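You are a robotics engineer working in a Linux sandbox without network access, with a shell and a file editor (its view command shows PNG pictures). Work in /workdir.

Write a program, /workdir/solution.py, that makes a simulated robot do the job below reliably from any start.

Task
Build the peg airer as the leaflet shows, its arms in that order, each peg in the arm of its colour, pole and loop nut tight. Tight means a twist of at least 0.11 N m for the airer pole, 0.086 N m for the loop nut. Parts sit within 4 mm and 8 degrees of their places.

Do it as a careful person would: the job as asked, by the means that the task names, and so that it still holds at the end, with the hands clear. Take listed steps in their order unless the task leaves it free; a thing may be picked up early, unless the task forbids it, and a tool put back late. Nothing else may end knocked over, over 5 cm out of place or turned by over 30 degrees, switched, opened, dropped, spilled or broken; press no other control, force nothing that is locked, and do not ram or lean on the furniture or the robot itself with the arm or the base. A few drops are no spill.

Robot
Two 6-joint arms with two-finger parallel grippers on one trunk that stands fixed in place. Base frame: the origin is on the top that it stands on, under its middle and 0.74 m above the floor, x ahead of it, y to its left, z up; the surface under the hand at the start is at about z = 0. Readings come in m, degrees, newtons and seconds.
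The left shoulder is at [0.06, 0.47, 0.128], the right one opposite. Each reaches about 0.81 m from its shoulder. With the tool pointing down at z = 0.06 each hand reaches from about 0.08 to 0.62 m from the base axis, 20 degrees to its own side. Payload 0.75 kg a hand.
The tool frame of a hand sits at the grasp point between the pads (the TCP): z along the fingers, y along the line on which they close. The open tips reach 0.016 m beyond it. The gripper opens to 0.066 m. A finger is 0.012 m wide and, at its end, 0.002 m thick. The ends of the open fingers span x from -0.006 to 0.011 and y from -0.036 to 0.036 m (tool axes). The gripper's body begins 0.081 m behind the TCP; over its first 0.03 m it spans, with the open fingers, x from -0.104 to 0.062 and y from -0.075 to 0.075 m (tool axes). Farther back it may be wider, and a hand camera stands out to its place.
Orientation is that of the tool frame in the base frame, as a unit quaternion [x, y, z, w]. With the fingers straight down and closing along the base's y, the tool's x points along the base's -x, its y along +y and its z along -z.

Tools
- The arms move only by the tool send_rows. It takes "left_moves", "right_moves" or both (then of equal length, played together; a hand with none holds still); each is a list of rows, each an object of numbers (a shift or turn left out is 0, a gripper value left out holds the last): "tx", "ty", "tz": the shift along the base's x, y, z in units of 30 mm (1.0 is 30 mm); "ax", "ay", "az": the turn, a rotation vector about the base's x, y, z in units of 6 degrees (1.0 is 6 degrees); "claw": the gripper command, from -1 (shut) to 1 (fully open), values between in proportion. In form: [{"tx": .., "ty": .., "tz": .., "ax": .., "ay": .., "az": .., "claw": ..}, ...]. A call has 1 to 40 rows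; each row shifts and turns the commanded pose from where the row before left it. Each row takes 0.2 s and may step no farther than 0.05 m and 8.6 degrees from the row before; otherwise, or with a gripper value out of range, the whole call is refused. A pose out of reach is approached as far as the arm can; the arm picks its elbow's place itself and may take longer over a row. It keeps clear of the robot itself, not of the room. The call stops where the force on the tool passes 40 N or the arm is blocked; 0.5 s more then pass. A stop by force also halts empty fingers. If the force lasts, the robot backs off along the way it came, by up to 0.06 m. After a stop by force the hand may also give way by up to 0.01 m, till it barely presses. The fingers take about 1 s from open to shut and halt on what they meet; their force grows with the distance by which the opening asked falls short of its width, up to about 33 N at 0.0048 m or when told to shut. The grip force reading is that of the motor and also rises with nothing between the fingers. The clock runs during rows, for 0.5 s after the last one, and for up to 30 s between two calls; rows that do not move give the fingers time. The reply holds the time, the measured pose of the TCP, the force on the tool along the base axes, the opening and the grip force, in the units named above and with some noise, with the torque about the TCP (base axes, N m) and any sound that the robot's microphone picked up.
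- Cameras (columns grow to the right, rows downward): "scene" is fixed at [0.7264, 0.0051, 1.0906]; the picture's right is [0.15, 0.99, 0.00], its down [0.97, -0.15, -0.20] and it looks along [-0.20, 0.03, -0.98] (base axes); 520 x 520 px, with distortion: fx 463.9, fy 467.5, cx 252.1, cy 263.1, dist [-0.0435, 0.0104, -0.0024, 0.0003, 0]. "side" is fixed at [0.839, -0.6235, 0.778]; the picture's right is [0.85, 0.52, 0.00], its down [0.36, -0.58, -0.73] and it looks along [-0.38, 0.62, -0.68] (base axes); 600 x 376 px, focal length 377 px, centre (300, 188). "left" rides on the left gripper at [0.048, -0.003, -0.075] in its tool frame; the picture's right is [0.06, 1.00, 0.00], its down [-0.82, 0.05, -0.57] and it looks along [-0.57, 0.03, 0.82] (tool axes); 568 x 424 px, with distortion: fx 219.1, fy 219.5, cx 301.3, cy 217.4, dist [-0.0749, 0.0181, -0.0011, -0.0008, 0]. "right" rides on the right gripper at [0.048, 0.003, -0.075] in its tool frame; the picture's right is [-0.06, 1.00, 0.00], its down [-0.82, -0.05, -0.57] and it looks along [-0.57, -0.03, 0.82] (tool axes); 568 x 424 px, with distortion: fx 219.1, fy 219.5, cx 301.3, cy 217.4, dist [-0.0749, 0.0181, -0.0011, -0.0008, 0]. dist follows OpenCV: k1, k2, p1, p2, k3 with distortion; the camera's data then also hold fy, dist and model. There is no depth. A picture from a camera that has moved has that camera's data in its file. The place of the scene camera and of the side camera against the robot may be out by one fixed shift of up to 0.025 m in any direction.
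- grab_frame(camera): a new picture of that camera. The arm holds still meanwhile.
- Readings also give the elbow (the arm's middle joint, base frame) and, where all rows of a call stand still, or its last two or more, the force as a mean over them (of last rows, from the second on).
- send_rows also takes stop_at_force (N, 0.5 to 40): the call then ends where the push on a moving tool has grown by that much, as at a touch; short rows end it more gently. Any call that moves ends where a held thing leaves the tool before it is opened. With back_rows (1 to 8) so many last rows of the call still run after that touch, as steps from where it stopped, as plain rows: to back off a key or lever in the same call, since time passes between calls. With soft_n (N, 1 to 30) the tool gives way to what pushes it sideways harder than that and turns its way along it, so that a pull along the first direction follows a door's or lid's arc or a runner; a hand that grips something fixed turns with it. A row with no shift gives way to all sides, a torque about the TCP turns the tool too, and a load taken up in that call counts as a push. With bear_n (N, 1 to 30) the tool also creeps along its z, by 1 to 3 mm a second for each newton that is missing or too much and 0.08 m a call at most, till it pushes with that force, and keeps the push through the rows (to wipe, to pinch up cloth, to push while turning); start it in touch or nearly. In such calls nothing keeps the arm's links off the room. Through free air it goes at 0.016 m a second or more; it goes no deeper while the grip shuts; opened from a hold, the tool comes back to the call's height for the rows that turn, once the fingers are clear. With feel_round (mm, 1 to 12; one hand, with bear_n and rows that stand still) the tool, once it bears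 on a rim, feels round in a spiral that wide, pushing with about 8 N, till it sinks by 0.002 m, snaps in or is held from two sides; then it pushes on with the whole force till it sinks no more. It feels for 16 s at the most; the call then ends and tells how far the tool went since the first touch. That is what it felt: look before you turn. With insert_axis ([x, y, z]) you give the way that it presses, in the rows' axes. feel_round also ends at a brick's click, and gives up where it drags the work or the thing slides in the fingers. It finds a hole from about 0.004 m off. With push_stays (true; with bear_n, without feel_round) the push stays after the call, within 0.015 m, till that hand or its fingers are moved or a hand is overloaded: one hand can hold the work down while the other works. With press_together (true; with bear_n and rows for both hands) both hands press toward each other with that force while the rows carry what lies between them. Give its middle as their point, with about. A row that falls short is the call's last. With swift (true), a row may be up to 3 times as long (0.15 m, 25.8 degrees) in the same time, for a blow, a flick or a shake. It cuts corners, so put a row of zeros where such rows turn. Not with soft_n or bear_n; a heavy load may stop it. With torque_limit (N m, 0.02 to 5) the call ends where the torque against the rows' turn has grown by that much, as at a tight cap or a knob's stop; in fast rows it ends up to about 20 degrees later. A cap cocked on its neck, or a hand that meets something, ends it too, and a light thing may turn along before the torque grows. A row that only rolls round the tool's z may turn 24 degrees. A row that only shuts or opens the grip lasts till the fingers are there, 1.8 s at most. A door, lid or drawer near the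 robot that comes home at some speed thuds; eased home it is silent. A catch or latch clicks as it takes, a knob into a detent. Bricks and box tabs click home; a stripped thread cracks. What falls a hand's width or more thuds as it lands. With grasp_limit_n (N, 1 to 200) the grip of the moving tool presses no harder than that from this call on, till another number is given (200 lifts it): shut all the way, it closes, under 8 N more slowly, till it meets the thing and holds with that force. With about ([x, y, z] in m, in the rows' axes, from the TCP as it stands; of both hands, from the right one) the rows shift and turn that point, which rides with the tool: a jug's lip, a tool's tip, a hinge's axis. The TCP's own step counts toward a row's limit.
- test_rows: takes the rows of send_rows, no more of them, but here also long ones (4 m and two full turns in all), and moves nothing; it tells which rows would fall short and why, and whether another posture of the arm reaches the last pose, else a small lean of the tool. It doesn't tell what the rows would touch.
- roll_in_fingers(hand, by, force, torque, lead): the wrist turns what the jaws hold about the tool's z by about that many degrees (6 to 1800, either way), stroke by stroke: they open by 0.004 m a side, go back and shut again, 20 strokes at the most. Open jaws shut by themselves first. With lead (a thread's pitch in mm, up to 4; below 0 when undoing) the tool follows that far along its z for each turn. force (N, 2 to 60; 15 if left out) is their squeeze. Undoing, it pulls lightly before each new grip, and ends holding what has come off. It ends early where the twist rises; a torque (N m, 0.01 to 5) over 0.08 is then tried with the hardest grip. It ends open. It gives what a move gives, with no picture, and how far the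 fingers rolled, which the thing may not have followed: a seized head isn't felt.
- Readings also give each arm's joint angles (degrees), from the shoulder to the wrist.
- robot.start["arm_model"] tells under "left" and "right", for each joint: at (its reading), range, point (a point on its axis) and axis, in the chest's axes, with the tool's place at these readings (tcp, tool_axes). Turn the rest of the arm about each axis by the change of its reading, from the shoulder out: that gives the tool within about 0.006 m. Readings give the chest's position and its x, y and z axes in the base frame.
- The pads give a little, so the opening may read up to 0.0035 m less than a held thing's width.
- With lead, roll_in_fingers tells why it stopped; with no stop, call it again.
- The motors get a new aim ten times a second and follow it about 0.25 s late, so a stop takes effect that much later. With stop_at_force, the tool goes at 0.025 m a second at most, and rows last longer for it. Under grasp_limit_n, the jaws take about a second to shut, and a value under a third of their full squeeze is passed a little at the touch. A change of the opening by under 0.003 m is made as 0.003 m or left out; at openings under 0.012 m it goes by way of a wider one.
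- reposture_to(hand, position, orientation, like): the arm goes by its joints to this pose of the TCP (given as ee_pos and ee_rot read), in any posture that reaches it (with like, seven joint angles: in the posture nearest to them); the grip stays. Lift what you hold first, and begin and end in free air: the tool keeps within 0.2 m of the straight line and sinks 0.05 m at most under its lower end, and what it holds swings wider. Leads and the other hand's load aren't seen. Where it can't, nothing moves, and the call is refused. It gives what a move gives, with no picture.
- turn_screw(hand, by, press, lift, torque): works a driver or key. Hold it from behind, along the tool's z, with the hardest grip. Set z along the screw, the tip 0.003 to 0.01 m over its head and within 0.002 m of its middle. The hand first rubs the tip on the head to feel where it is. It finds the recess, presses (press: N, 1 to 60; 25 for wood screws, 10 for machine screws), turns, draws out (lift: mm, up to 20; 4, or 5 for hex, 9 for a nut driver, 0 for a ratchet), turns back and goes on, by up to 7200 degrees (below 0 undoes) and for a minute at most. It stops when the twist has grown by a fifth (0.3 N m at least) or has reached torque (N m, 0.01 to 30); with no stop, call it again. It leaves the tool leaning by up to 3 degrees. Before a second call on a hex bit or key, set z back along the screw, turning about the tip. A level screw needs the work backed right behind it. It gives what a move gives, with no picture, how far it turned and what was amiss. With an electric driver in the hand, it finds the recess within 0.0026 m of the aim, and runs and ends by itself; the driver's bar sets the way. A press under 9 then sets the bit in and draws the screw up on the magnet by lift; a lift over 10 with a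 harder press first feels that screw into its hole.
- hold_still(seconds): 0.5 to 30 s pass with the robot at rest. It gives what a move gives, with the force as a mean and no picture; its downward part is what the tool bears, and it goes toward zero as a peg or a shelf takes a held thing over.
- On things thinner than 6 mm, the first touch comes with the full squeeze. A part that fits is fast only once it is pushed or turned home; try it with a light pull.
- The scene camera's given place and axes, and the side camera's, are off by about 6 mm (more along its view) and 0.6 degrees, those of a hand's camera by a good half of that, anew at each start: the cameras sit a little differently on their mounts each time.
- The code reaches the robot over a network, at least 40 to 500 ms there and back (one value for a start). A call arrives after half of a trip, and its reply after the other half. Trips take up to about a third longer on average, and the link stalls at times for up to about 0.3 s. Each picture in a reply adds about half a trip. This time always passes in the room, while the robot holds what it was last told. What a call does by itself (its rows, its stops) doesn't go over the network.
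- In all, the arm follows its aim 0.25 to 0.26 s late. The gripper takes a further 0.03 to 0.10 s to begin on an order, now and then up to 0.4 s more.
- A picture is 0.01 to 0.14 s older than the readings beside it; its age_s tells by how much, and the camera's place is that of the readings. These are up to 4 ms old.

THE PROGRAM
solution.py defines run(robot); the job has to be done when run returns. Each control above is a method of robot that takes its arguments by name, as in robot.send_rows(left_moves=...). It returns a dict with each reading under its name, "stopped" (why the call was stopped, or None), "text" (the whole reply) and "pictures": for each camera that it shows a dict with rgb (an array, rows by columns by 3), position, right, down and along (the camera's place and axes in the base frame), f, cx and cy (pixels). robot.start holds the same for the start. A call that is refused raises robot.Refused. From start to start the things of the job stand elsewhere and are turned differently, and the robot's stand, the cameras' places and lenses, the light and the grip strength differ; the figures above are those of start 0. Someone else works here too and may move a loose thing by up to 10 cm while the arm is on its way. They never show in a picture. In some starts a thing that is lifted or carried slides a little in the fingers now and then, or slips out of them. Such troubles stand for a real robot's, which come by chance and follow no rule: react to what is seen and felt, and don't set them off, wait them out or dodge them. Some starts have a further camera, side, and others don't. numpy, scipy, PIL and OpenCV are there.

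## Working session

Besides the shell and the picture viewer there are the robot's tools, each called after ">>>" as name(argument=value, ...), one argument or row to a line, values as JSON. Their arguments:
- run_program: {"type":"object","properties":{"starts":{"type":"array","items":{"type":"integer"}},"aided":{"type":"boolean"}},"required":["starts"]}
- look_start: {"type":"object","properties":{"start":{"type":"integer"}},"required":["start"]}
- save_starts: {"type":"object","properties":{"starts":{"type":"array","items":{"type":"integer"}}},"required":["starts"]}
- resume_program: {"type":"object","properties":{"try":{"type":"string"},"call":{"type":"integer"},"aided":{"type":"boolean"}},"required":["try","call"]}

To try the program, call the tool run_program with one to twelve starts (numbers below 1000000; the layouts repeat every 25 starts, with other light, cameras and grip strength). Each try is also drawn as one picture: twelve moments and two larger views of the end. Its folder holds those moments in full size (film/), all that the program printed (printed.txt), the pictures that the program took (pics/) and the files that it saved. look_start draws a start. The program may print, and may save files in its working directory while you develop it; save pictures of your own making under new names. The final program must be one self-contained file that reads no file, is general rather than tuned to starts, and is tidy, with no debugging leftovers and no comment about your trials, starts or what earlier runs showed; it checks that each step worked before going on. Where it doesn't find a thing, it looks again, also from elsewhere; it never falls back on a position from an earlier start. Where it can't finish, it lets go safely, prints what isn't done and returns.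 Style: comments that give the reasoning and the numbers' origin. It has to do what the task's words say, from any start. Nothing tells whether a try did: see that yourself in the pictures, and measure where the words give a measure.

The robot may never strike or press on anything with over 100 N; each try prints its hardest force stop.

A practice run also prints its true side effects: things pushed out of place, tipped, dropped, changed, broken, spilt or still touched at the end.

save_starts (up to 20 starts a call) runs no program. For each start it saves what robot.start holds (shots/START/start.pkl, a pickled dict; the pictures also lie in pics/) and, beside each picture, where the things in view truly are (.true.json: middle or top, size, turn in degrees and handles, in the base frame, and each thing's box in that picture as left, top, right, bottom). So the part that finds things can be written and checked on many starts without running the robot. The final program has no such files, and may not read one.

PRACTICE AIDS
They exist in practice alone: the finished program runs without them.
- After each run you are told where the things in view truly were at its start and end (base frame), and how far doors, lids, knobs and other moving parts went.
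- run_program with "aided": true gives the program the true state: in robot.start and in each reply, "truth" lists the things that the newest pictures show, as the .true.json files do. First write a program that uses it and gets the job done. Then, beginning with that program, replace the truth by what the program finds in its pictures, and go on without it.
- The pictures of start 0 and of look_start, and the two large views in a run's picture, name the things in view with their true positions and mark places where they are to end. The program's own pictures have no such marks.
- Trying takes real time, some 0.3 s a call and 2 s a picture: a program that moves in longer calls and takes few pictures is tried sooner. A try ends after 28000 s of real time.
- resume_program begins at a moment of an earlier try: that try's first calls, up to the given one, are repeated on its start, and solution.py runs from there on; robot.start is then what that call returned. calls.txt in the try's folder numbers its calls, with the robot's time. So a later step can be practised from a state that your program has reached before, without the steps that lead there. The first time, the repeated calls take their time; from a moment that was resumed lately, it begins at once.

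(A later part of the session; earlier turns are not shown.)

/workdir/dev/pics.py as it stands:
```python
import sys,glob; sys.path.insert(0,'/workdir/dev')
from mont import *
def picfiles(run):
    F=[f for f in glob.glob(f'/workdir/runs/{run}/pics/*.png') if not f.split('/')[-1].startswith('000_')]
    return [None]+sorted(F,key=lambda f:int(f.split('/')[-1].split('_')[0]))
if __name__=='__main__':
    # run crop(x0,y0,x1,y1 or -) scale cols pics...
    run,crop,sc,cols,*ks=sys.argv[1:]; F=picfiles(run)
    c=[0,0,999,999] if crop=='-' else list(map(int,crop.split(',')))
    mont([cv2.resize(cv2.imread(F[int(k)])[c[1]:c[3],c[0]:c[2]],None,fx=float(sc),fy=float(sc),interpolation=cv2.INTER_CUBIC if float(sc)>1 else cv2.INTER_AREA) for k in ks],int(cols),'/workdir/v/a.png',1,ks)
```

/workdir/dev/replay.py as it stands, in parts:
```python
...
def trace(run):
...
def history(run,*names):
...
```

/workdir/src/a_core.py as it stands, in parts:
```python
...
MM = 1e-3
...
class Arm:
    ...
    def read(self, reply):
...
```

```bash
cd /workdir && python3 - <<'E'
import re,glob,collections,numpy as np
S=collections.defaultdict(list)
for f in sorted(glob.glob('runs/03[2-5]*/log.txt')):
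    for l in open(f):
        m=re.match(r'\d+ c\d+ (p\d+) refit (\w+) (\w+) \[([-\d.]+), ([-\d.]+), ([-\d.]+)\] (\d+) \[(.*?)\] \| err \[(.*?)\] tilt (\d+)/(\d+)',l)
        if m:
            s=np.array(m.group(4,5,6),float); x=np.array(m[8].split(),float); e=np.array(m[9].split(','),float)
            S[m[3]].append((s.max(),*e))
            if (s-[0,.02,.04]).argmax() or abs(e).max()>4 : print(f[5:17],m[1],m[2],m[3],s,m[7],x[[0,2,4]],e,m[10],m[11])
for k,v in S.items():
    v=np.array(v); print(k,len(v),'support',np.percentile(v[:,0],[5,50]).round(2),'|err| med',np.median(abs(v[:,1:]),0),'mean z',v[:,3].mean().round(1))
E
L=runs/035_start126/log.txt; grep -B3 -A1 -m1 "SEARCH white hub" $L | cut -c1-200; grep -A7 "c273 p52 STOP" $L | cut -c150-300 | head -2;  python3 -c "
exec(open('/workdir/dev/replay.py').read())
history('035_start126','parts tray'); O=trace('035_start126'); print([(k,O[k]['name'],O[k]['q'].round().tolist(),len(O[k]['rows'])) for k in range(268,277)]); print(O[273]['r']['text'][:300])
for k in range(281,291): o=O[k]; print(k,len(o['rows']),(o['T'][:3,3]/MM).round(1),o['r']['left_ft_force'],o['w'])
history('035_start128','parts tray'); O=trace('035_start128')
for k in range(744,757): o=O[k]; print(k,len(o['rows']),(o['T'][:3,3]/MM).round(1),o['q'].round(),o['r'].get('left_ft_force'),o['w'])
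O=trace('035_start145')
for k in range(611,628): o=O[k]; print(k,len(o['rows']),(o['T'][:3,3]/MM).round(1),o['q'][5].round(),o['r'].get('left_moment'),o['w'])
"; grep -A4 "mount yellow peg" runs/035_start128/log.txt | head -5 | cut -c1-150
```

```text
032_start128 p38 white pole [0.69 0.7  0.62] 69 [ 1.2  4.5 -2.1] [-0.5 -1.2 -6.1] 2 0
032_start131 p27 red peg [0.62 0.7  0.21] 27 [-0.9  2.3 -3. ] [ 1.6 -3.6 -1.5] 3 1
032_start133 p28 white pole [0.71 0.69 0.7 ] 80 [ 0.3 -1.8 -0.1] [-0.4 -0.5  4.3] 0 0
032_start133 p29 white pole [0.8  0.74 0.76] 79 [-0.6 -2.   0.7] [-0.4  0.1  5.4] 1 1
032_start133 p30 white pole [0.7  0.73 0.72] 73 [ 0.9  4.5 -0.5] [ 0.4  0.2 -2.4] 1 0
033_start128 p31 pink peg [0.67 0.71 0.26] 25 [-0.7  1.4 -0.3] [ 2.1 -1.6 -2.8] 0 2
033_start128 p58 yellow arm [0.81 0.85 0.72] 61 [-1.1  3.9 -2.7] [-0.1 -0.3 -2.2] 3 0
033_start128 p75 pink arm [0.75 0.86 0.74] 69 [-2.1  5.4 -2.5] [-0.2 -0.5 -2.5] 3 0
033_start128 p100 red peg [0.13 0.16 0.02] 47 [ 0.6  2.1 -2.1] [0.6 5.4 4.7] 24 15
033_start128 p101 red peg [0.11 0.07 0.07] 56 [-1.1 -0.3  0.1] [-2.6 13.5  1.6] 7 23
033_start128 p118 red peg [0.24 0.19 0.09] 62 [-1.1  0.6  1.2] [-9.  11.2  1.3] 3 22
033_start128 p119 red peg [ 0.15  0.14 -0.02] 51 [-0.96 -0.09 -0.67] [-11.3  13.3   0.3] 1 30
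033_start128 p120 red peg [ 0.1   0.06 -0.02] 47 [-0.54 -0.22 -0.77] [-14.3  15.2  -2.4] 1 37
033_start128 p121 red peg [ 0.   -0.02 -0.04] 48 [0.03 0.01 0.01] [-24.   24.2 -32.6] 2 86
033_start128 p122 red peg [ 0.   -0.   -0.04] 50 [0.15 0.03 0.01] [-25.2  23.8 -32. ] 2 85
033_start128 p123 red peg [ 0.   -0.   -0.04] 47 [0.14 0.02 0.  ] [-24.9  24.9 -32.9] 3 85
033_start133 p88 red peg [0.58 0.61 0.16] 44 [-0.3  1.  -4.9] [ 1.2 -2.5  0.4] 7 7
033_start133 p89 red peg [0.6  0.64 0.41] 42 [ 0.48 -0.76  0.58] [ 0.5 -1.9  0.6] 9 10
033_start133 p109 green peg [0.38 0.39 0.25] 47 [-1.2  2.8  2.6] [ 2.1 -4.  -6.7] 7 5
033_start133 p110 green peg [0.2  0.01 0.01] 54 [-0.  -0.1 -4.4] [ 0.6 -1.4 -6.2] 8 1
033_start144 p111 green peg [0.41 0.5  0.42] 51 [-1.8  2.5  0.5] [ 3.9 -1.5 -5. ] 1 1
033_start144 p119 blue peg [0.49 0.55 0.06] 56 [-0.   1.2 -3.4] [-0.4 -1.5  1.1] 3 4
033_start144 p131 pink peg [0.57 0.6  0.27] 47 [-0.15  0.51  0.11] [ 1.9 -0.2 -0.1] 2 1
033_start145 p27 red peg [0.63 0.69 0.32] 39 [-1.1  2.   0.6] [ 2.1  0.1 -1.2] 1 1
033_start145 p52 red arm [0.78 0.82 0.71] 68 [-0.7  3.8 -2.8] [ 1.2 -0.7 -3.5] 5 1
033_start145 p57 yellow arm [0.68 0.74 0.73] 70 [-1.   4.3 -3. ] [ 0.5 -1.  -2. ] 3 0
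033_start145 p63 green arm [0.77 0.82 0.82] 69 [-1.9  7.1 -5. ] [ 0.6 -0.9 -3.3] 5 0
033_start145 p74 pink arm [0.71 0.79 0.77] 70 [-1.5  5.5 -2.9] [ 0.4 -1.2 -1.5] 3 0
034_start126 p38 white pole [0.74 0.79 0.78] 82 [-0.   5.2 -0.2] [-0.6 -0.1 -2.6] 0 0
034_start128 p38 white pole [0.73 0.74 0.74] 81 [ 0.3  9.4 -1.4] [-0.7 -0.6 -9. ] 1 0
034_start128 p39 white pole [0.79 0.68 0.78] 84 [ 0.24 -0.23 -0.18] [-0.8 -0.7 -8.7] 2 0
034_start128 p40 white pole [0.76 0.76 0.7 ] 73 [-0.3  6.7  1. ] [ -1.1  -0.7 -16. ] 2 2
034_start133 p32 white pole [0.78 0.85 0.75] 70 [ 0.2  4.8 -0.2] [ 0.2  0.2 -8.7] 0 0
035_start126 p103 white nut [0.39 0.4  0.35] 36 [-1.6  4.1 -0.2] [-0.8 -1.4 -4.4] 1 1
035_start126 p104 white nut [0.34 0.36 0.41] 39 [-2.5  9.7  0.1] [ -1.5  -1.1 -14.6] 1 1
035_start126 p105 white nut [0.32 0.52 0.4 ] 31 [-0.8  4.8  1.9] [ -2.4  -1.3 -19.6] 1 2
035_start128 p40 white pole [0.7  0.65 0.7 ] 69 [-0.1  8.9 -0.6] [  0.1  -0.5 -13.4] 0 0
035_start128 p74 pink arm [0.73 0.77 0.78] 61 [-2.4  7.6 -4.4] [ 0.3 -0.4 -3.4] 4 1
035_start128 p87 white nut [0.33 0.36 0.16] 41 [-1.5  4.2 -0.9] [ 1.3 -2.3 -5.2] 0 1
035_start128 p88 white nut [0.34 0.16 0.13] 41 [-0.03 -0.05  0.19] [ 1.6 -3.  -4.8] 1 1
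035_start128 p89 white nut [0.23 0.27 0.09] 26 [-1.2  4.2 -0.8] [ 2.1 -3.  -5.5] 1 0
035_start128 p100 yellow peg [0.28 0.23 0.12] 58 [-0.14  0.05  0.41] [-10.1  11.    3.8] 1 13
035_start128 p101 yellow peg [ 0.31  0.31 -0.04] 52 [-0.3  1.4 -5. ] [-9.9 10.9  3.1] 1 14
035_start128 p102 yellow peg [ 0.32  0.31 -0.04] 48 [ 0.7  1.6 -4.4] [-6.5  6.5  4.3] 0 4
035_start128 p109 yellow peg [0.18 0.21 0.21] 60 [-4.5  3.8 -0.9] [ 1.7 -9.7 19.4] 85 43
035_start128 p122 blue peg [0.42 0.5  0.05] 53 [-0.2  1.7 -4.2] [-1.2 -0.8  0.2] 4 4
035_start133 p30 white pole [0.81 0.82 0.72] 83 [-0.1  4.6 -0.5] [-0.3 -0.  -4.9] 0 1
035_start133 p31 white pole [0.84 0.74 0.74] 83 [-0.16 -0.2   0.14] [ 0.1 -0.4 -4.6] 0 1
035_start133 p32 white pole [0.76 0.75 0.74] 63 [ 0.5 -0.1 -1.6] [-0.   0.2 -4.7] 1 0
035_start133 p98 green peg [0.38 0.42 0.16] 41 [-1.3  2.9 -0.9] [ 1.8 -1.7 -2.3] 1 1
035_start133 p102 blue peg [0.46 0.49 0.14] 46 [2.8 0.2 2.7] [ 1.1  2.7 -1.8] 3 1
035_start145 p43 white pole [0.82 0.84 0.77] 84 [-0.3  4.7 -0.4] [ 0.9 -0.7 -4.6] 0 1
035_start145 p44 white pole [0.72 0.76 0.67] 68 [ 0.2  5.1 -0.6] [  0.5  -0.3 -10.9] 0 0
035_start145 p68 green arm [0.84 0.87 0.8 ] 68 [-1.1  4.2 -2.9] [ 0.4 -0.3 -2.3] 5 1
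035_start145 p78 pink arm [0.68 0.75 0.76] 69 [-2.5  7.6 -4.4] [ 1.1 -0.2 -2.3] 4 0
035_start145 p105 red peg [0.68 0.78 0.7 ] 38 [-0.9  3.1  2.4] [ 1.3 -0.4  0.1] 83 83
035_start145 p117 yellow peg [0.54 0.59 0.25] 63 [ 0.9  0.  -1.1] [1.  0.6 0.6] 2 1
peg 167 support [0.21 0.57] |err| med [0.9 1.  1.1] mean z -0.9
pole 48 support [0.71 0.8 ] |err| med [0.4 0.4 1.4] mean z -2.7
hub 24 support [0.63 0.9 ] |err| med [0.45 0.4  0.3 ] mean z -0.2
arm 124 support [0.78 0.86] |err| med [0.3 0.5 1.1] mean z -1.2
disc 24 support [0.63 0.74] |err| med [0.4  0.3  1.05] mean z 0.9
nut 24 support [0.28 0.44] |err| med [0.7 0.9 0.4] mean z -2.0
540 c255 p45 mount white hub
540 c255 p45 direct white hub 3.61 10 (0.008, False) 0 False
544 c257 p46 refit white hub [0.0] 0 [ 0. -0. 0. 0. 0. 0.] | err [0.5, -1.5, -0.7] tilt 0/0
544 c257 p46 SEARCH white hub
574 c273 p52 STOP stopped in row 10 (left hand): the arm was blocked (upper arm on something outside); the commanded pose is now the measured one  | err [0.7, -0.6, -1.1] tilt 0/0
err [0.7, -0.6, -1.1] tilt 0/0

p None 8 c 20 airer parts tray [0.547, 0.318, 0.037] 95.0 0
p 55 56 c 296 airer parts tray [0.55, 0.305, 0.037] 96.0 0
[(268, 'left', [-36.0, 24.0, 76.0, -12.0, 77.0, 48.0], 16), (269, 'left', [-36.0, 24.0, 76.0, -12.0, 77.0, 48.0], 0), (270, 'left', [-64.0, 33.0, 68.0, 34.0, 39.0, -61.0], 40), (271, 'left', [-64.0, 33.0, 68.0, 34.0, 39.0, -61.0], 1), (272, 'left', [-64.0, 33.0, 68.0, 34.0, 39.0, -61.0], 0), (273, 'left', [-71.0, 48.0, 39.0, 45.0, 51.0, -135.0], 40), (274, 'left', [-64.0, 39.0, 52.0, 45.0, 40.0, -138.0], 0), (275, 'left', [7.0, -29.0, 123.0, -0.0, 74.0, -3.0], 31), (276, 'left', [7.0, -29.0, 123.0, -0.0, 74.0, -3.0], 0)]
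clock: 573.9
left_ee_pos: [0.3938, -0.1474, 0.1942]
left_ee_rot: [-0.357, 0.795, -0.4, 0.284]
left_ft_force: [2.6, -10.4, 5.2]
left_moment: [0.14, 0.24, 0.27]
left_gripper_width: 0.066
left_grasp_force: 0.1
left_joint angles: [70.6, 48.0, 0.0, 39.5, -45.3, 50.9, 135.0]
left_elbow: [0.147, 0.2221, 0.
281 1 [542.8 296.7 117.7] [-15.0, 6.5, -4.8] 0.038
282 9 [541.1 289.3  68.8] [-14.9, 7.7, -0.5] 0.038
283 2 [539.3 289.1  54.2] [-8.5, 3.9, 1.9] 0.038
284 2 [539.1 289.1  49.4] [-12.6, 6.0, 0.6] 0.038
285 2 [539.1 289.1  49.4] [-7.6, 3.7, 1.9] 0.038
286 2 [538.6 289.2  46.6] [-13.6, 7.1, 0.1] 0.038
287 2 [539.4 266.7  46.9] [-15.3, 9.1, 0.4] 0.0377
288 2 [542.  258.7  46.9] [-15.4, 9.1, 0.8] 0.0377
289 2 [542.1 256.2  47.3] [-13.3, 9.4, 1.1] 0.0377
290 1 [541.2 251.9  47.2] [-9.1, 4.8, 3.1] 0.0
p None 7 c 18 airer parts tray [0.532, 0.315, 0.037] 89.0 0
p 99 100 c 756 airer parts tray [0.508, 0.318, 0.037] 95.0 0
p 109 110 c 818 airer parts tray [0.508, 0.302, 0.037] 92.0 0
p 136 137 c 1007 airer parts tray [0.504, 0.312, 0.037] 90.0 0
744 25 [378.2 389.2 159.5] [-27. -21. 133.  34.  43. -58.] [10.5, -6.5, 1.8] 0.0656
745 0 [378.2 389.2 159.5] [-27. -21. 133.  34.  43. -58.] None 0.0656
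746 6 [369.6 380.4 155.2] [-35. -17. 130.  40.  54. -79.] [-6.6, 6.0, -2.6] 0.0656
747 0 [369.6 380.4 155.2] [-35. -17. 130.  40.  54. -79.] None 0.0656
748 1 [369.9 380.5 155.4] [-35. -17. 130.  40.  54. -79.] [-7.3, 6.9, -4.6] 0.0356
749 9 [415.  396.5  95.7] [-27.  -5. 132.  49.  39. -86.] [1.1, -2.9, 5.9] 0.0356
750 2 [414.9 396.9  92.4] [-27.  -5. 132.  49.  39. -86.] [-1.4, 1.1, 3.4] 0.0356
751 2 [415.1 398.4  92.3] [-27.  -5. 132.  49.  39. -86.] [0.6, -1.2, 2.6] 0.0356
752 1 [415.2 399.2  92.1] [-26.  -5. 132.  49.  39. -85.] [0.6, -2.1, 3.1] 0.0244
753 2 [414.9 399.1  95.6] [-26.  -5. 132.  49.  39. -85.] [8.7, -3.3, -4.0] 0.0244
754 9 [368.4 378.9 153.1] [-36. -17. 130.  41.  54. -79.] [0.0, 1.4, -7.7] 0.0244
755 19 [506.3 177.  246.9] [-29.  10.  83. -17.  49.  27.] [-13.3, 6.2, -5.3] 0.0244
756 0 [506.3 177.  246.9] [-29.  10.  83. -17.  49.  27.] None 0.0244
611 2 [403.5  55.5 177.4] -89.0 [0.04, -0.02, 0.01] 0.0482
612 1 [403.3  56.  177.6] -89.0 [-0.21, -0.25, 0.04] 0.023
613 4 [403.2  55.5 177.4] -42.0 [0.07, 0.32, 0.03] 0.023
614 3 [402.7  54.6 177.4] 6.0 [-0.16, 0.14, 0.01] 0.023
615 3 [401.9  54.7 177.3] 54.0 [0.23, 0.7, 0.01] 0.023
616 2 [401.4  55.3 177.1] 89.0 [0.64, 0.63, 0.06] 0.023
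617 1 [402.7  54.3 175.1] 90.0 [0.14, 0.17, 0.02] 0.0479
618 9 [402.6  55.1 191.4] -89.0 [0.23, 0.1, 0.01] 0.0482
619 2 [403.7  53.8 174.3] -89.0 [0.3, 0.24, -0.05] 0.0482
620 2 [403.1  53.8 174.9] -89.0 [0.28, 0.11, 0.01] 0.0479
621 2 [403.   54.2 175.1] -89.0 [0.15, 0.23, 0.01] 0.0482
622 2 [402.9  54.4 175.3] -89.0 [-0.27, -0.16, -0.01] 0.0486
623 2 [402.8  54.6 176.6] -89.0 [0.1, 0.02, 0.05] 0.0482
624 1 [402.3  54.8 178. ] -89.0 [-0.56, -0.41, 0.08] 0.0353
625 1 [401.9  55.3 180. ] -89.0 [-0.27, -0.14, 0.01] 0.0472
626 2 [403.   55.7 186.2] -89.0 [0.19, 0.22, 0.04] 0.0472
627 8 [401.7  54.4 253.9] -88.0 [0.15, 0.19, -0.05] 0.0472
1202 c743 p97 mount yellow peg
1202 c743 p97 direct yellow peg 6.82 40 (0.005, True) 0 False
1210 c745 p98 refit yellow peg [0.44] 65 [-8.8 -2.7 -0.2 -0.1 -0. 0.6] | err [-7.2, -2.4, 4.8] tilt 2/0
1210 c745 p98 direct yellow peg 6.77 40 (0.005, True) 0 False
1214 c747 p99 refit yellow peg [0.48] 66 [-0.9 -1.6 -0.1 -0. -0. 0.3] | err [-8.0, -4.1, 4.8] tilt 2/0
```

```bash
cd /workdir && ls && wc -l src/*.py dev/*.py && cat src/a_core.py
```

```text
cache
dev
pics
runs
shots
solution.py
src
src_v1
src_v2
start0
v
   347 src/a_core.py
    94 src/b_view.py
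    76 src/c_calib.py
   197 src/d_shapes.py
   113 src/e_find.py
   269 src/f_plan.py
   595 src/g_job.py
    30 dev/aid.py
    76 dev/ba.py
    37 dev/ba2.py
    99 dev/base0.py
    41 dev/dry.py
     5 dev/ed.py
    39 dev/em.py
    32 dev/em2.py
    21 dev/ev_close.py
    22 dev/ev_find.py
    10 dev/ev_fit.py
    10 dev/ev_spot.py
    53 dev/exp_peg.py
    47 dev/hooks.py
    15 dev/mont.py
    46 dev/off.py
    10 dev/pics.py
    20 dev/plot.py
    66 dev/replay.py
    13 dev/setup.py
    45 dev/survey_opt.py
     6 dev/tr.py
   135 dev/vis0.py
     6 dev/wall.py
    11 dev/yaws.py
  2586 total
import collections
import contextlib
import functools
import itertools

import cv2
import numpy as np
from scipy.spatial import Delaunay, KDTree
from scipy.spatial.transform import Rotation

MM = 1e-3
DEG = np.pi / 180
X, Y, Z = np.eye(3)


# ---------------------------------------------------------------- frames

def rx(d):
    c, s = np.cos(d * DEG), np.sin(d * DEG)
    return np.array([[1, 0, 0], [0, c, -s], [0, s, c]])


def ry(d):
    c, s = np.cos(d * DEG), np.sin(d * DEG)
    return np.array([[c, 0, s], [0, 1, 0], [-s, 0, c]])


def rz(d):
    c, s = np.cos(d * DEG), np.sin(d * DEG)
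    return np.array([[c, -s, 0], [s, c, 0], [0, 0, 1]])


def norm(v):
    return np.sqrt(np.sum(np.square(v), -1))


def unit(v):
    return v / np.maximum(norm(v), 1e-12)[..., None]


def wrap(d, period=360):
    return (d + period / 2) % period - period / 2


def bearing(v):
    return np.arctan2(v[1], v[0]) / DEG


def frame(p=(0, 0, 0), R=np.eye(3)):
    T = np.eye(4)
    T[:3, :3], T[:3, 3] = R, p
    return T


def inv(T):
    return frame(-T[:3, :3].T @ T[:3, 3], T[:3, :3].T)


def apply(T, P):
    return np.asarray(P) @ T[:3, :3].T + T[:3, 3]


def twist(x):
    """The frame of a shift x[:3] and a rotation vector x[3:]."""
    return frame(x[:3], cv2.Rodrigues(np.array(x[3:], float))[0])


def untwist(T):
    return np.r_[T[:3, 3], Rotation.from_matrix(T[:3, :3]).as_rotvec()]


def shifted(T, d):
    return frame(d) @ T


def between(A, B, t):
    turn = Rotation.from_matrix(B[:3, :3] @ A[:3, :3].T).as_rotvec()
    return frame(A[:3, 3] + (B[:3, 3] - A[:3, 3]) * t, cv2.Rodrigues(turn * t)[0] @ A[:3, :3])


def apart(A, B):
    """Distance (m) and angle (degrees) between two frames."""
    d = untwist(inv(A) @ B)
    return norm(d[:3]), norm(d[3:]) / DEG


def pointing(heading, lean=0, roll=0):
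    """Tool axes with the fingers down, their tips swung out by lean toward heading, the camera underneath."""
    return rz(heading) @ ry(180 - lean) @ rz(roll)


# ---------------------------------------------------------------- the arms

UPPER_ARM, FOREARM, HAND = np.array([0.05955, 0, 0.3]), 0.3, 0.1997
LOWEST = np.array([-175, -104, 2, -175, -105, -175.])
HIGHEST = np.array([175, 70, 178, 175, 126, 175.])
PLAY = np.array([0.15, 1.3, 0.3, 0.12, 0.35, 0.33])
STIFFNESS = np.array([3.5, 3.8, 4.5, 1.6, 2.8, 1.6])
PACE = np.array([4.5, 4.5, 6, 11, 11, 11])
JOINT = np.eye(6)
OPEN = 0.066


class Trouble(Exception):
    """A step cannot be done, or did not work."""


def burden(q):
    """The factor on each joint's play and sag: the shoulder's grow with the moment of the arm's weight."""
    moment = 1.8 * np.sin((q[1] + 11) * DEG) + np.sin((q[1] + q[2]) * DEG)
    return np.array([1, (abs(moment) + 0.5) / 2.8, 1, 1, 1, 1])


class Arm:
    def __init__(self, robot, name, first):
        self.robot, self.name = robot, name
        self.sign = -1 if name == 'left' else 1
        self.shoulder = np.array([0.06, -0.47 * self.sign, 0.128])
        self.cal, self.mount = np.zeros(17), None
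        self.load = self.grip = self.held = self.bound_for = self.retreat = None
        self.sag = np.array([0, 1.5, 0, 0, 0.3, 0.])
        self.way = np.zeros(6)
        self.read(first)
        self.aim = self.q

    def chain(self, q):
        R0 = rz(q[0])
        R1 = R0 @ ry(q[1])
        R2 = R1 @ ry(q[2])
        R3 = R2 @ rz(q[3])
        R = R3 @ ry(q[4]) @ rz(q[5])
        elbow = self.shoulder + R1 @ UPPER_ARM
        wrist = elbow + R2[:, 2] * FOREARM
        pivots = np.array([self.shoulder, self.shoulder, elbow, wrist, wrist, wrist])
        axes = np.array([Z, R1[:, 1], R2[:, 1], R3[:, 2], R3[:, 1], R[:, 2]])
        return frame(wrist + R[:, 2] * HAND, R), pivots, axes

    def nominal(self, q):
        return self.chain(q)[0]

    def stand(self, cal):
        return frame(self.shoulder) @ twist(np.r_[cal[:5], 0]) @ frame(-self.shoulder)

    def tool(self, q=None, cal=None):
        q, cal = self.q if q is None else q, self.cal if cal is None else cal
        return self.stand(cal) @ self.nominal(q + cal[5:11] / DEG)

    def camera(self, q, cal=None):
        cal = self.cal if cal is None else cal
        return self.tool(q, cal) @ self.mount @ twist(cal[11:])

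    def joints(self, T, reach=0.604):
        T = inv(self.stand(self.cal)) @ T
        w = T[:3, 3] - T[:3, 2] * HAND - self.shoulder
        if not 0.15 < norm(w) < reach:
            return None
        upper, crook = norm(UPPER_ARM), np.arctan2(UPPER_ARM[0], UPPER_ARM[2])
        bend = np.arccos((w @ w - upper ** 2 - FOREARM ** 2) / (2 * upper * FOREARM))
        lift = np.arctan2(norm(w[:2]), w[2]) - np.arctan2(FOREARM * np.sin(bend), upper + FOREARM * np.cos(bend))
        M = (rz(bearing(w)) @ ry((lift + bend) / DEG)).T @ T[:3, :3]
        q = np.array([bearing(w), (lift - crook) / DEG, (bend + crook) / DEG, bearing(M[:2, 2]),
                      np.arccos(min(M[2, 2], 1)) / DEG, bearing(M[2, :2] * [-1, 1])])
        both = np.array([q, q - self.cal[5:11] / DEG])
        return both[1] if np.all((both > LOWEST + 3) & (both < HIGHEST - 3)) else None

    def raised(self, T, height):
        """The tool frame T raised by that height, and leant as far as it takes to stay well within reach."""
        across = np.cross(unit((T[:3, 3] - self.shoulder) * [1, 1, 0]), Z)
        for lean in range(0, 60, 2):
            above = frame(T[:3, 3] + height * Z, cv2.Rodrigues(across * lean * DEG)[0] @ T[:3, :3])
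            if norm(apply(above, -HAND * Z) - self.shoulder) < 0.59:
                break
        return above

    def read(self, reply):
        self.reply = reply
        s = self.sign
        q = np.array(reply[self.name + '_joint angles'])[[0, 1, 3, 4, 5, 6]] * [s, 1, 1, s, 1, s]
        T, pivots, axes = self.chain(q)
        turn = Rotation.from_quat(reply[self.name + '_ee_rot']) * Rotation.from_matrix(T[:3, :3].T)
        miss = np.r_[(reply[self.name + '_ee_pos'] - T[:3, 3]) / 1e-4, turn.as_rotvec() / 1e-3, np.zeros(6)]
        J = np.r_[np.cross(axes, T[:3, 3] - pivots).T * DEG / 1e-4, axes.T * DEG / 1e-3, np.eye(6) / 0.03]
        self.q = q + np.linalg.lstsq(J, miss, rcond=None)[0]
        self.width = reply[self.name + '_gripper_width']

    def send(self, rows):
        for i in range(0, len(rows), 40):
            try:
                self.read(self.robot.send_rows(**{self.name + '_moves': rows[i:i + 40]}))
                stopped = self.reply['stopped'] or 'now the measured' in self.reply['text']
            except self.robot.Refused:
                stopped = True
            if stopped:
                note('STOP', self.reply['stopped'], self.reply['text'].split('clock')[0])
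                self.anchor()
            if self.load and self.width < self.grip.width / 2:
                lost, self.load = self.load, None
                lost.T, lost.strayed = self.tool() @ self.held, True
                raise Trouble(f'the {lost} left the fingers')
            if stopped:
                raise Trouble(f'the {self.name} arm was stopped')

    def steer(self, aims, rest=0, most=8.4):
        rows = []
        for aim in aims:
            A, B = self.nominal(self.aim), self.nominal(aim)
            shift, turn = B[:3, 3] - A[:3, 3], Rotation.from_matrix(B[:3, :3] @ A[:3, :3].T).as_rotvec(degrees=True)
            n = int(max(norm(shift) / 0.048, norm(turn) / most)) + 1
            rows += [dict(zip(('tx', 'ty', 'tz', 'ax', 'ay', 'az'), (np.r_[shift / 0.03, turn / 6] / n).tolist()))] * n
            self.aim = aim
        self.send(rows + [{'tx': 0.0}] * rest)

    def roll(self, degrees, depth=0):
        aim = self.aim + self.lowering(depth) if depth else self.aim
        shares = [0] * bool(depth) + [0.5] * bool(abs(degrees) > 90) + [1]
        self.steer([aim + JOINT[5] * degrees * share for share in shares], most=23.9)

    def aims(self, path):
        if any(q is None for q in path):
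            raise Trouble(f'the {self.name} arm does not reach')
        aims, before = [], self.q
        for q in path:
            self.way = np.clip(self.way + (q - before) / 0.1, -1, 1)
            aims.append(q + (self.way * PLAY - self.sag) * burden(q))
            before = q
        return aims

    def follow(self, path):
        self.steer(self.aims(path), 2)
        self.sag += 0.7 * np.clip(self.q - path[-1], -1.5, 1.5) * burden(self.q)

    def anchor(self):
        self.aim = self.q - self.sag * burden(self.q)
        T = self.nominal(self.aim)
        try:
            self.read(self.robot.reposture_to(hand=self.name, position=T[:3, 3].tolist(),
                                              orientation=Rotation.from_matrix(T[:3, :3]).as_quat().tolist(),
                                              like=list(self.reply[self.name + '_joint angles'])))
        except self.robot.Refused:
            self.aim = self.q
        self.way = np.zeros(6)

    def travel(self, path):
        rows = np.r_[0, np.cumsum(np.max(abs(np.diff(path, axis=0)) / PACE, 1))]
        n = int(1.5 * rows[-1]) + 2
        t = np.arange(1, n + 1) / n
        eased = rows[-1] * (t - 0.7 * np.sin(2 * np.pi * t) / (2 * np.pi))
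        self.follow(np.transpose([np.interp(eased, rows, angles) for angles in np.transpose(path)]))

    def line(self, T, step=0.012):
        here = self.tool()
        distance, angle = apart(here, T)
        n = int(max(distance / step, angle / 5)) + 1
        path = [self.joints(between(here, T, k / n)) for k in range(1, n + 1)]
        if any(q is None for q in path) or abs(np.diff([self.q] + path, axis=0)).max() > 25:
            raise Trouble(f'the {self.name} arm cannot follow a line')
        self.follow(path)

    def joint_step(self, shift, turn=(0, 0, 0)):
        T, pivots, axes = self.chain(self.q)
        return np.linalg.solve(np.r_[np.cross(axes, T[:3, 3] - pivots).T, axes.T] * DEG, np.r_[shift, turn])

    def lowering(self, depth):
        step = depth / norm(self.tool()[:2, 3] - self.shoulder[:2]) / DEG
        slack = (np.sign(step) - self.way[1]) * PLAY * burden(self.q) * 0.85
        self.way[1] = np.sign(step)
        return JOINT[1] * (slack + step)

    def sink(self, depth):
        self.steer([self.aim + self.lowering(depth)], 1)

    def settle(self, point, place, across=1.1 * MM, height=2 * MM):
        idle = np.zeros(3)
        for k in range(12):
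            here = apply(self.tool(), point)
            miss, patience = place - here, max(1, k / 3)
            if abs(miss[2]) > height * np.sqrt(patience):
                step = 0.7 * miss * Z
                self.sink(-step[2])
            elif norm(miss[:2]) > across * patience:
                step = 0.7 * miss * [1, 1, 0]
                self.steer([self.aim + self.joint_step(step)], 1)
            else:
                break
            idle += step - (apply(self.tool(), point) - here)
            if norm(idle) > 0.025:
                raise Trouble(f'the {self.name} hand is held up')
        note('  settle', k, (apply(self.tool(), point) - place) / MM)

    def seat(self, point, place, rim, floor, press=7 * MM, widest=7 * MM):
        here = apply(self.tool(), point)
        place = np.array(place[:2])
        wanted = here[2]
        radius, phase, offset = 0, 0, np.zeros(3)
        per_metre = JOINT[1] / norm(here[:2] - self.shoulder[:2]) / DEG
        slack = self.lowering(0.1 * MM)
        trace = []
        for _ in range(90):
            inside = here[2] < rim - 4 * MM
            stalled = here[2] - wanted > press
            if here[2] < floor - 2 * MM or stalled and (here[2] < floor + 2.5 * MM or radius > widest):
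                break
            if inside:
                place += 0.3 * (here[:2] - place)
            aim = self.aim + slack + self.joint_step(np.r_[place - here[:2], 0] * (0.25 if stalled else 0.5))
            slack = 0
            if stalled:
                radius = max(radius + 0.25 * MM, 1.5 * MM)
                aims = []
                for _ in range(2):
                    phase += 55
                    aim = aim + self.joint_step(rz(phase) @ X * radius - offset)
                    offset = rz(phase) @ X * radius
                    aims.append(aim)
            else:
                aim, radius, offset = aim - self.joint_step(offset), 0, np.zeros(3)
                room = min(wanted, here[2]) - (floor if inside else rim)
                if room > 14 * MM and here[2] - wanted < 3 * MM:
                    wanted -= 6 * MM
                    aims = [aim + self.joint_step(-6 * MM * Z * k / 2) for k in (1, 2)]
                else:
                    wanted -= 2.5 * MM
                    aims = [aim + per_metre * 2.5 * MM]
            self.steer(aims)
            here = apply(self.tool(), point)
            wanted = min(wanted, here[2])
            trace.append(np.round(np.r_[here[:2] - place, here[2] - rim, radius] / MM, 1).tolist())
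        note('  seat', len(trace), [t[2] for t in trace[::2]], trace[-1], 'floor', (floor - rim) / MM)
        self.steer([self.aim - per_metre * (here[2] - wanted) - self.joint_step(offset)])
        return here[2]

    def pressing(self, point, forces):
        """Bears down on what the point touches with one force after the other; yields the point's height after each."""
        aim, start = self.aim, apply(self.tool(), point)
        per_metre = JOINT[1] / norm(start[:2] - self.shoulder[:2]) / DEG
        for force in forces:
            _, pivots, axes = self.chain(self.q)
            here = apply(self.tool(), point)
            aim = aim + self.joint_step(0.5 * (start - here) * [1, 1, 0])
            loaded = aim + per_metre * (start - here)[2] - np.cross(axes, here - pivots)[:, 2] * force / STIFFNESS
            self.steer([loaded + self.joint_step(offset) for offset in circle(6) * 1.5 * MM] + [loaded])
            note('    bear', self.name, force, (apply(self.tool(), point) - start) / MM, self.reply[self.name + '_ft_force'])
            yield apply(self.tool(), point)[2]

    def jaws(self, width):
        self.send([{'claw': float(np.clip(2 * width / OPEN - 1, -1, 1))}])
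        return self.width
```

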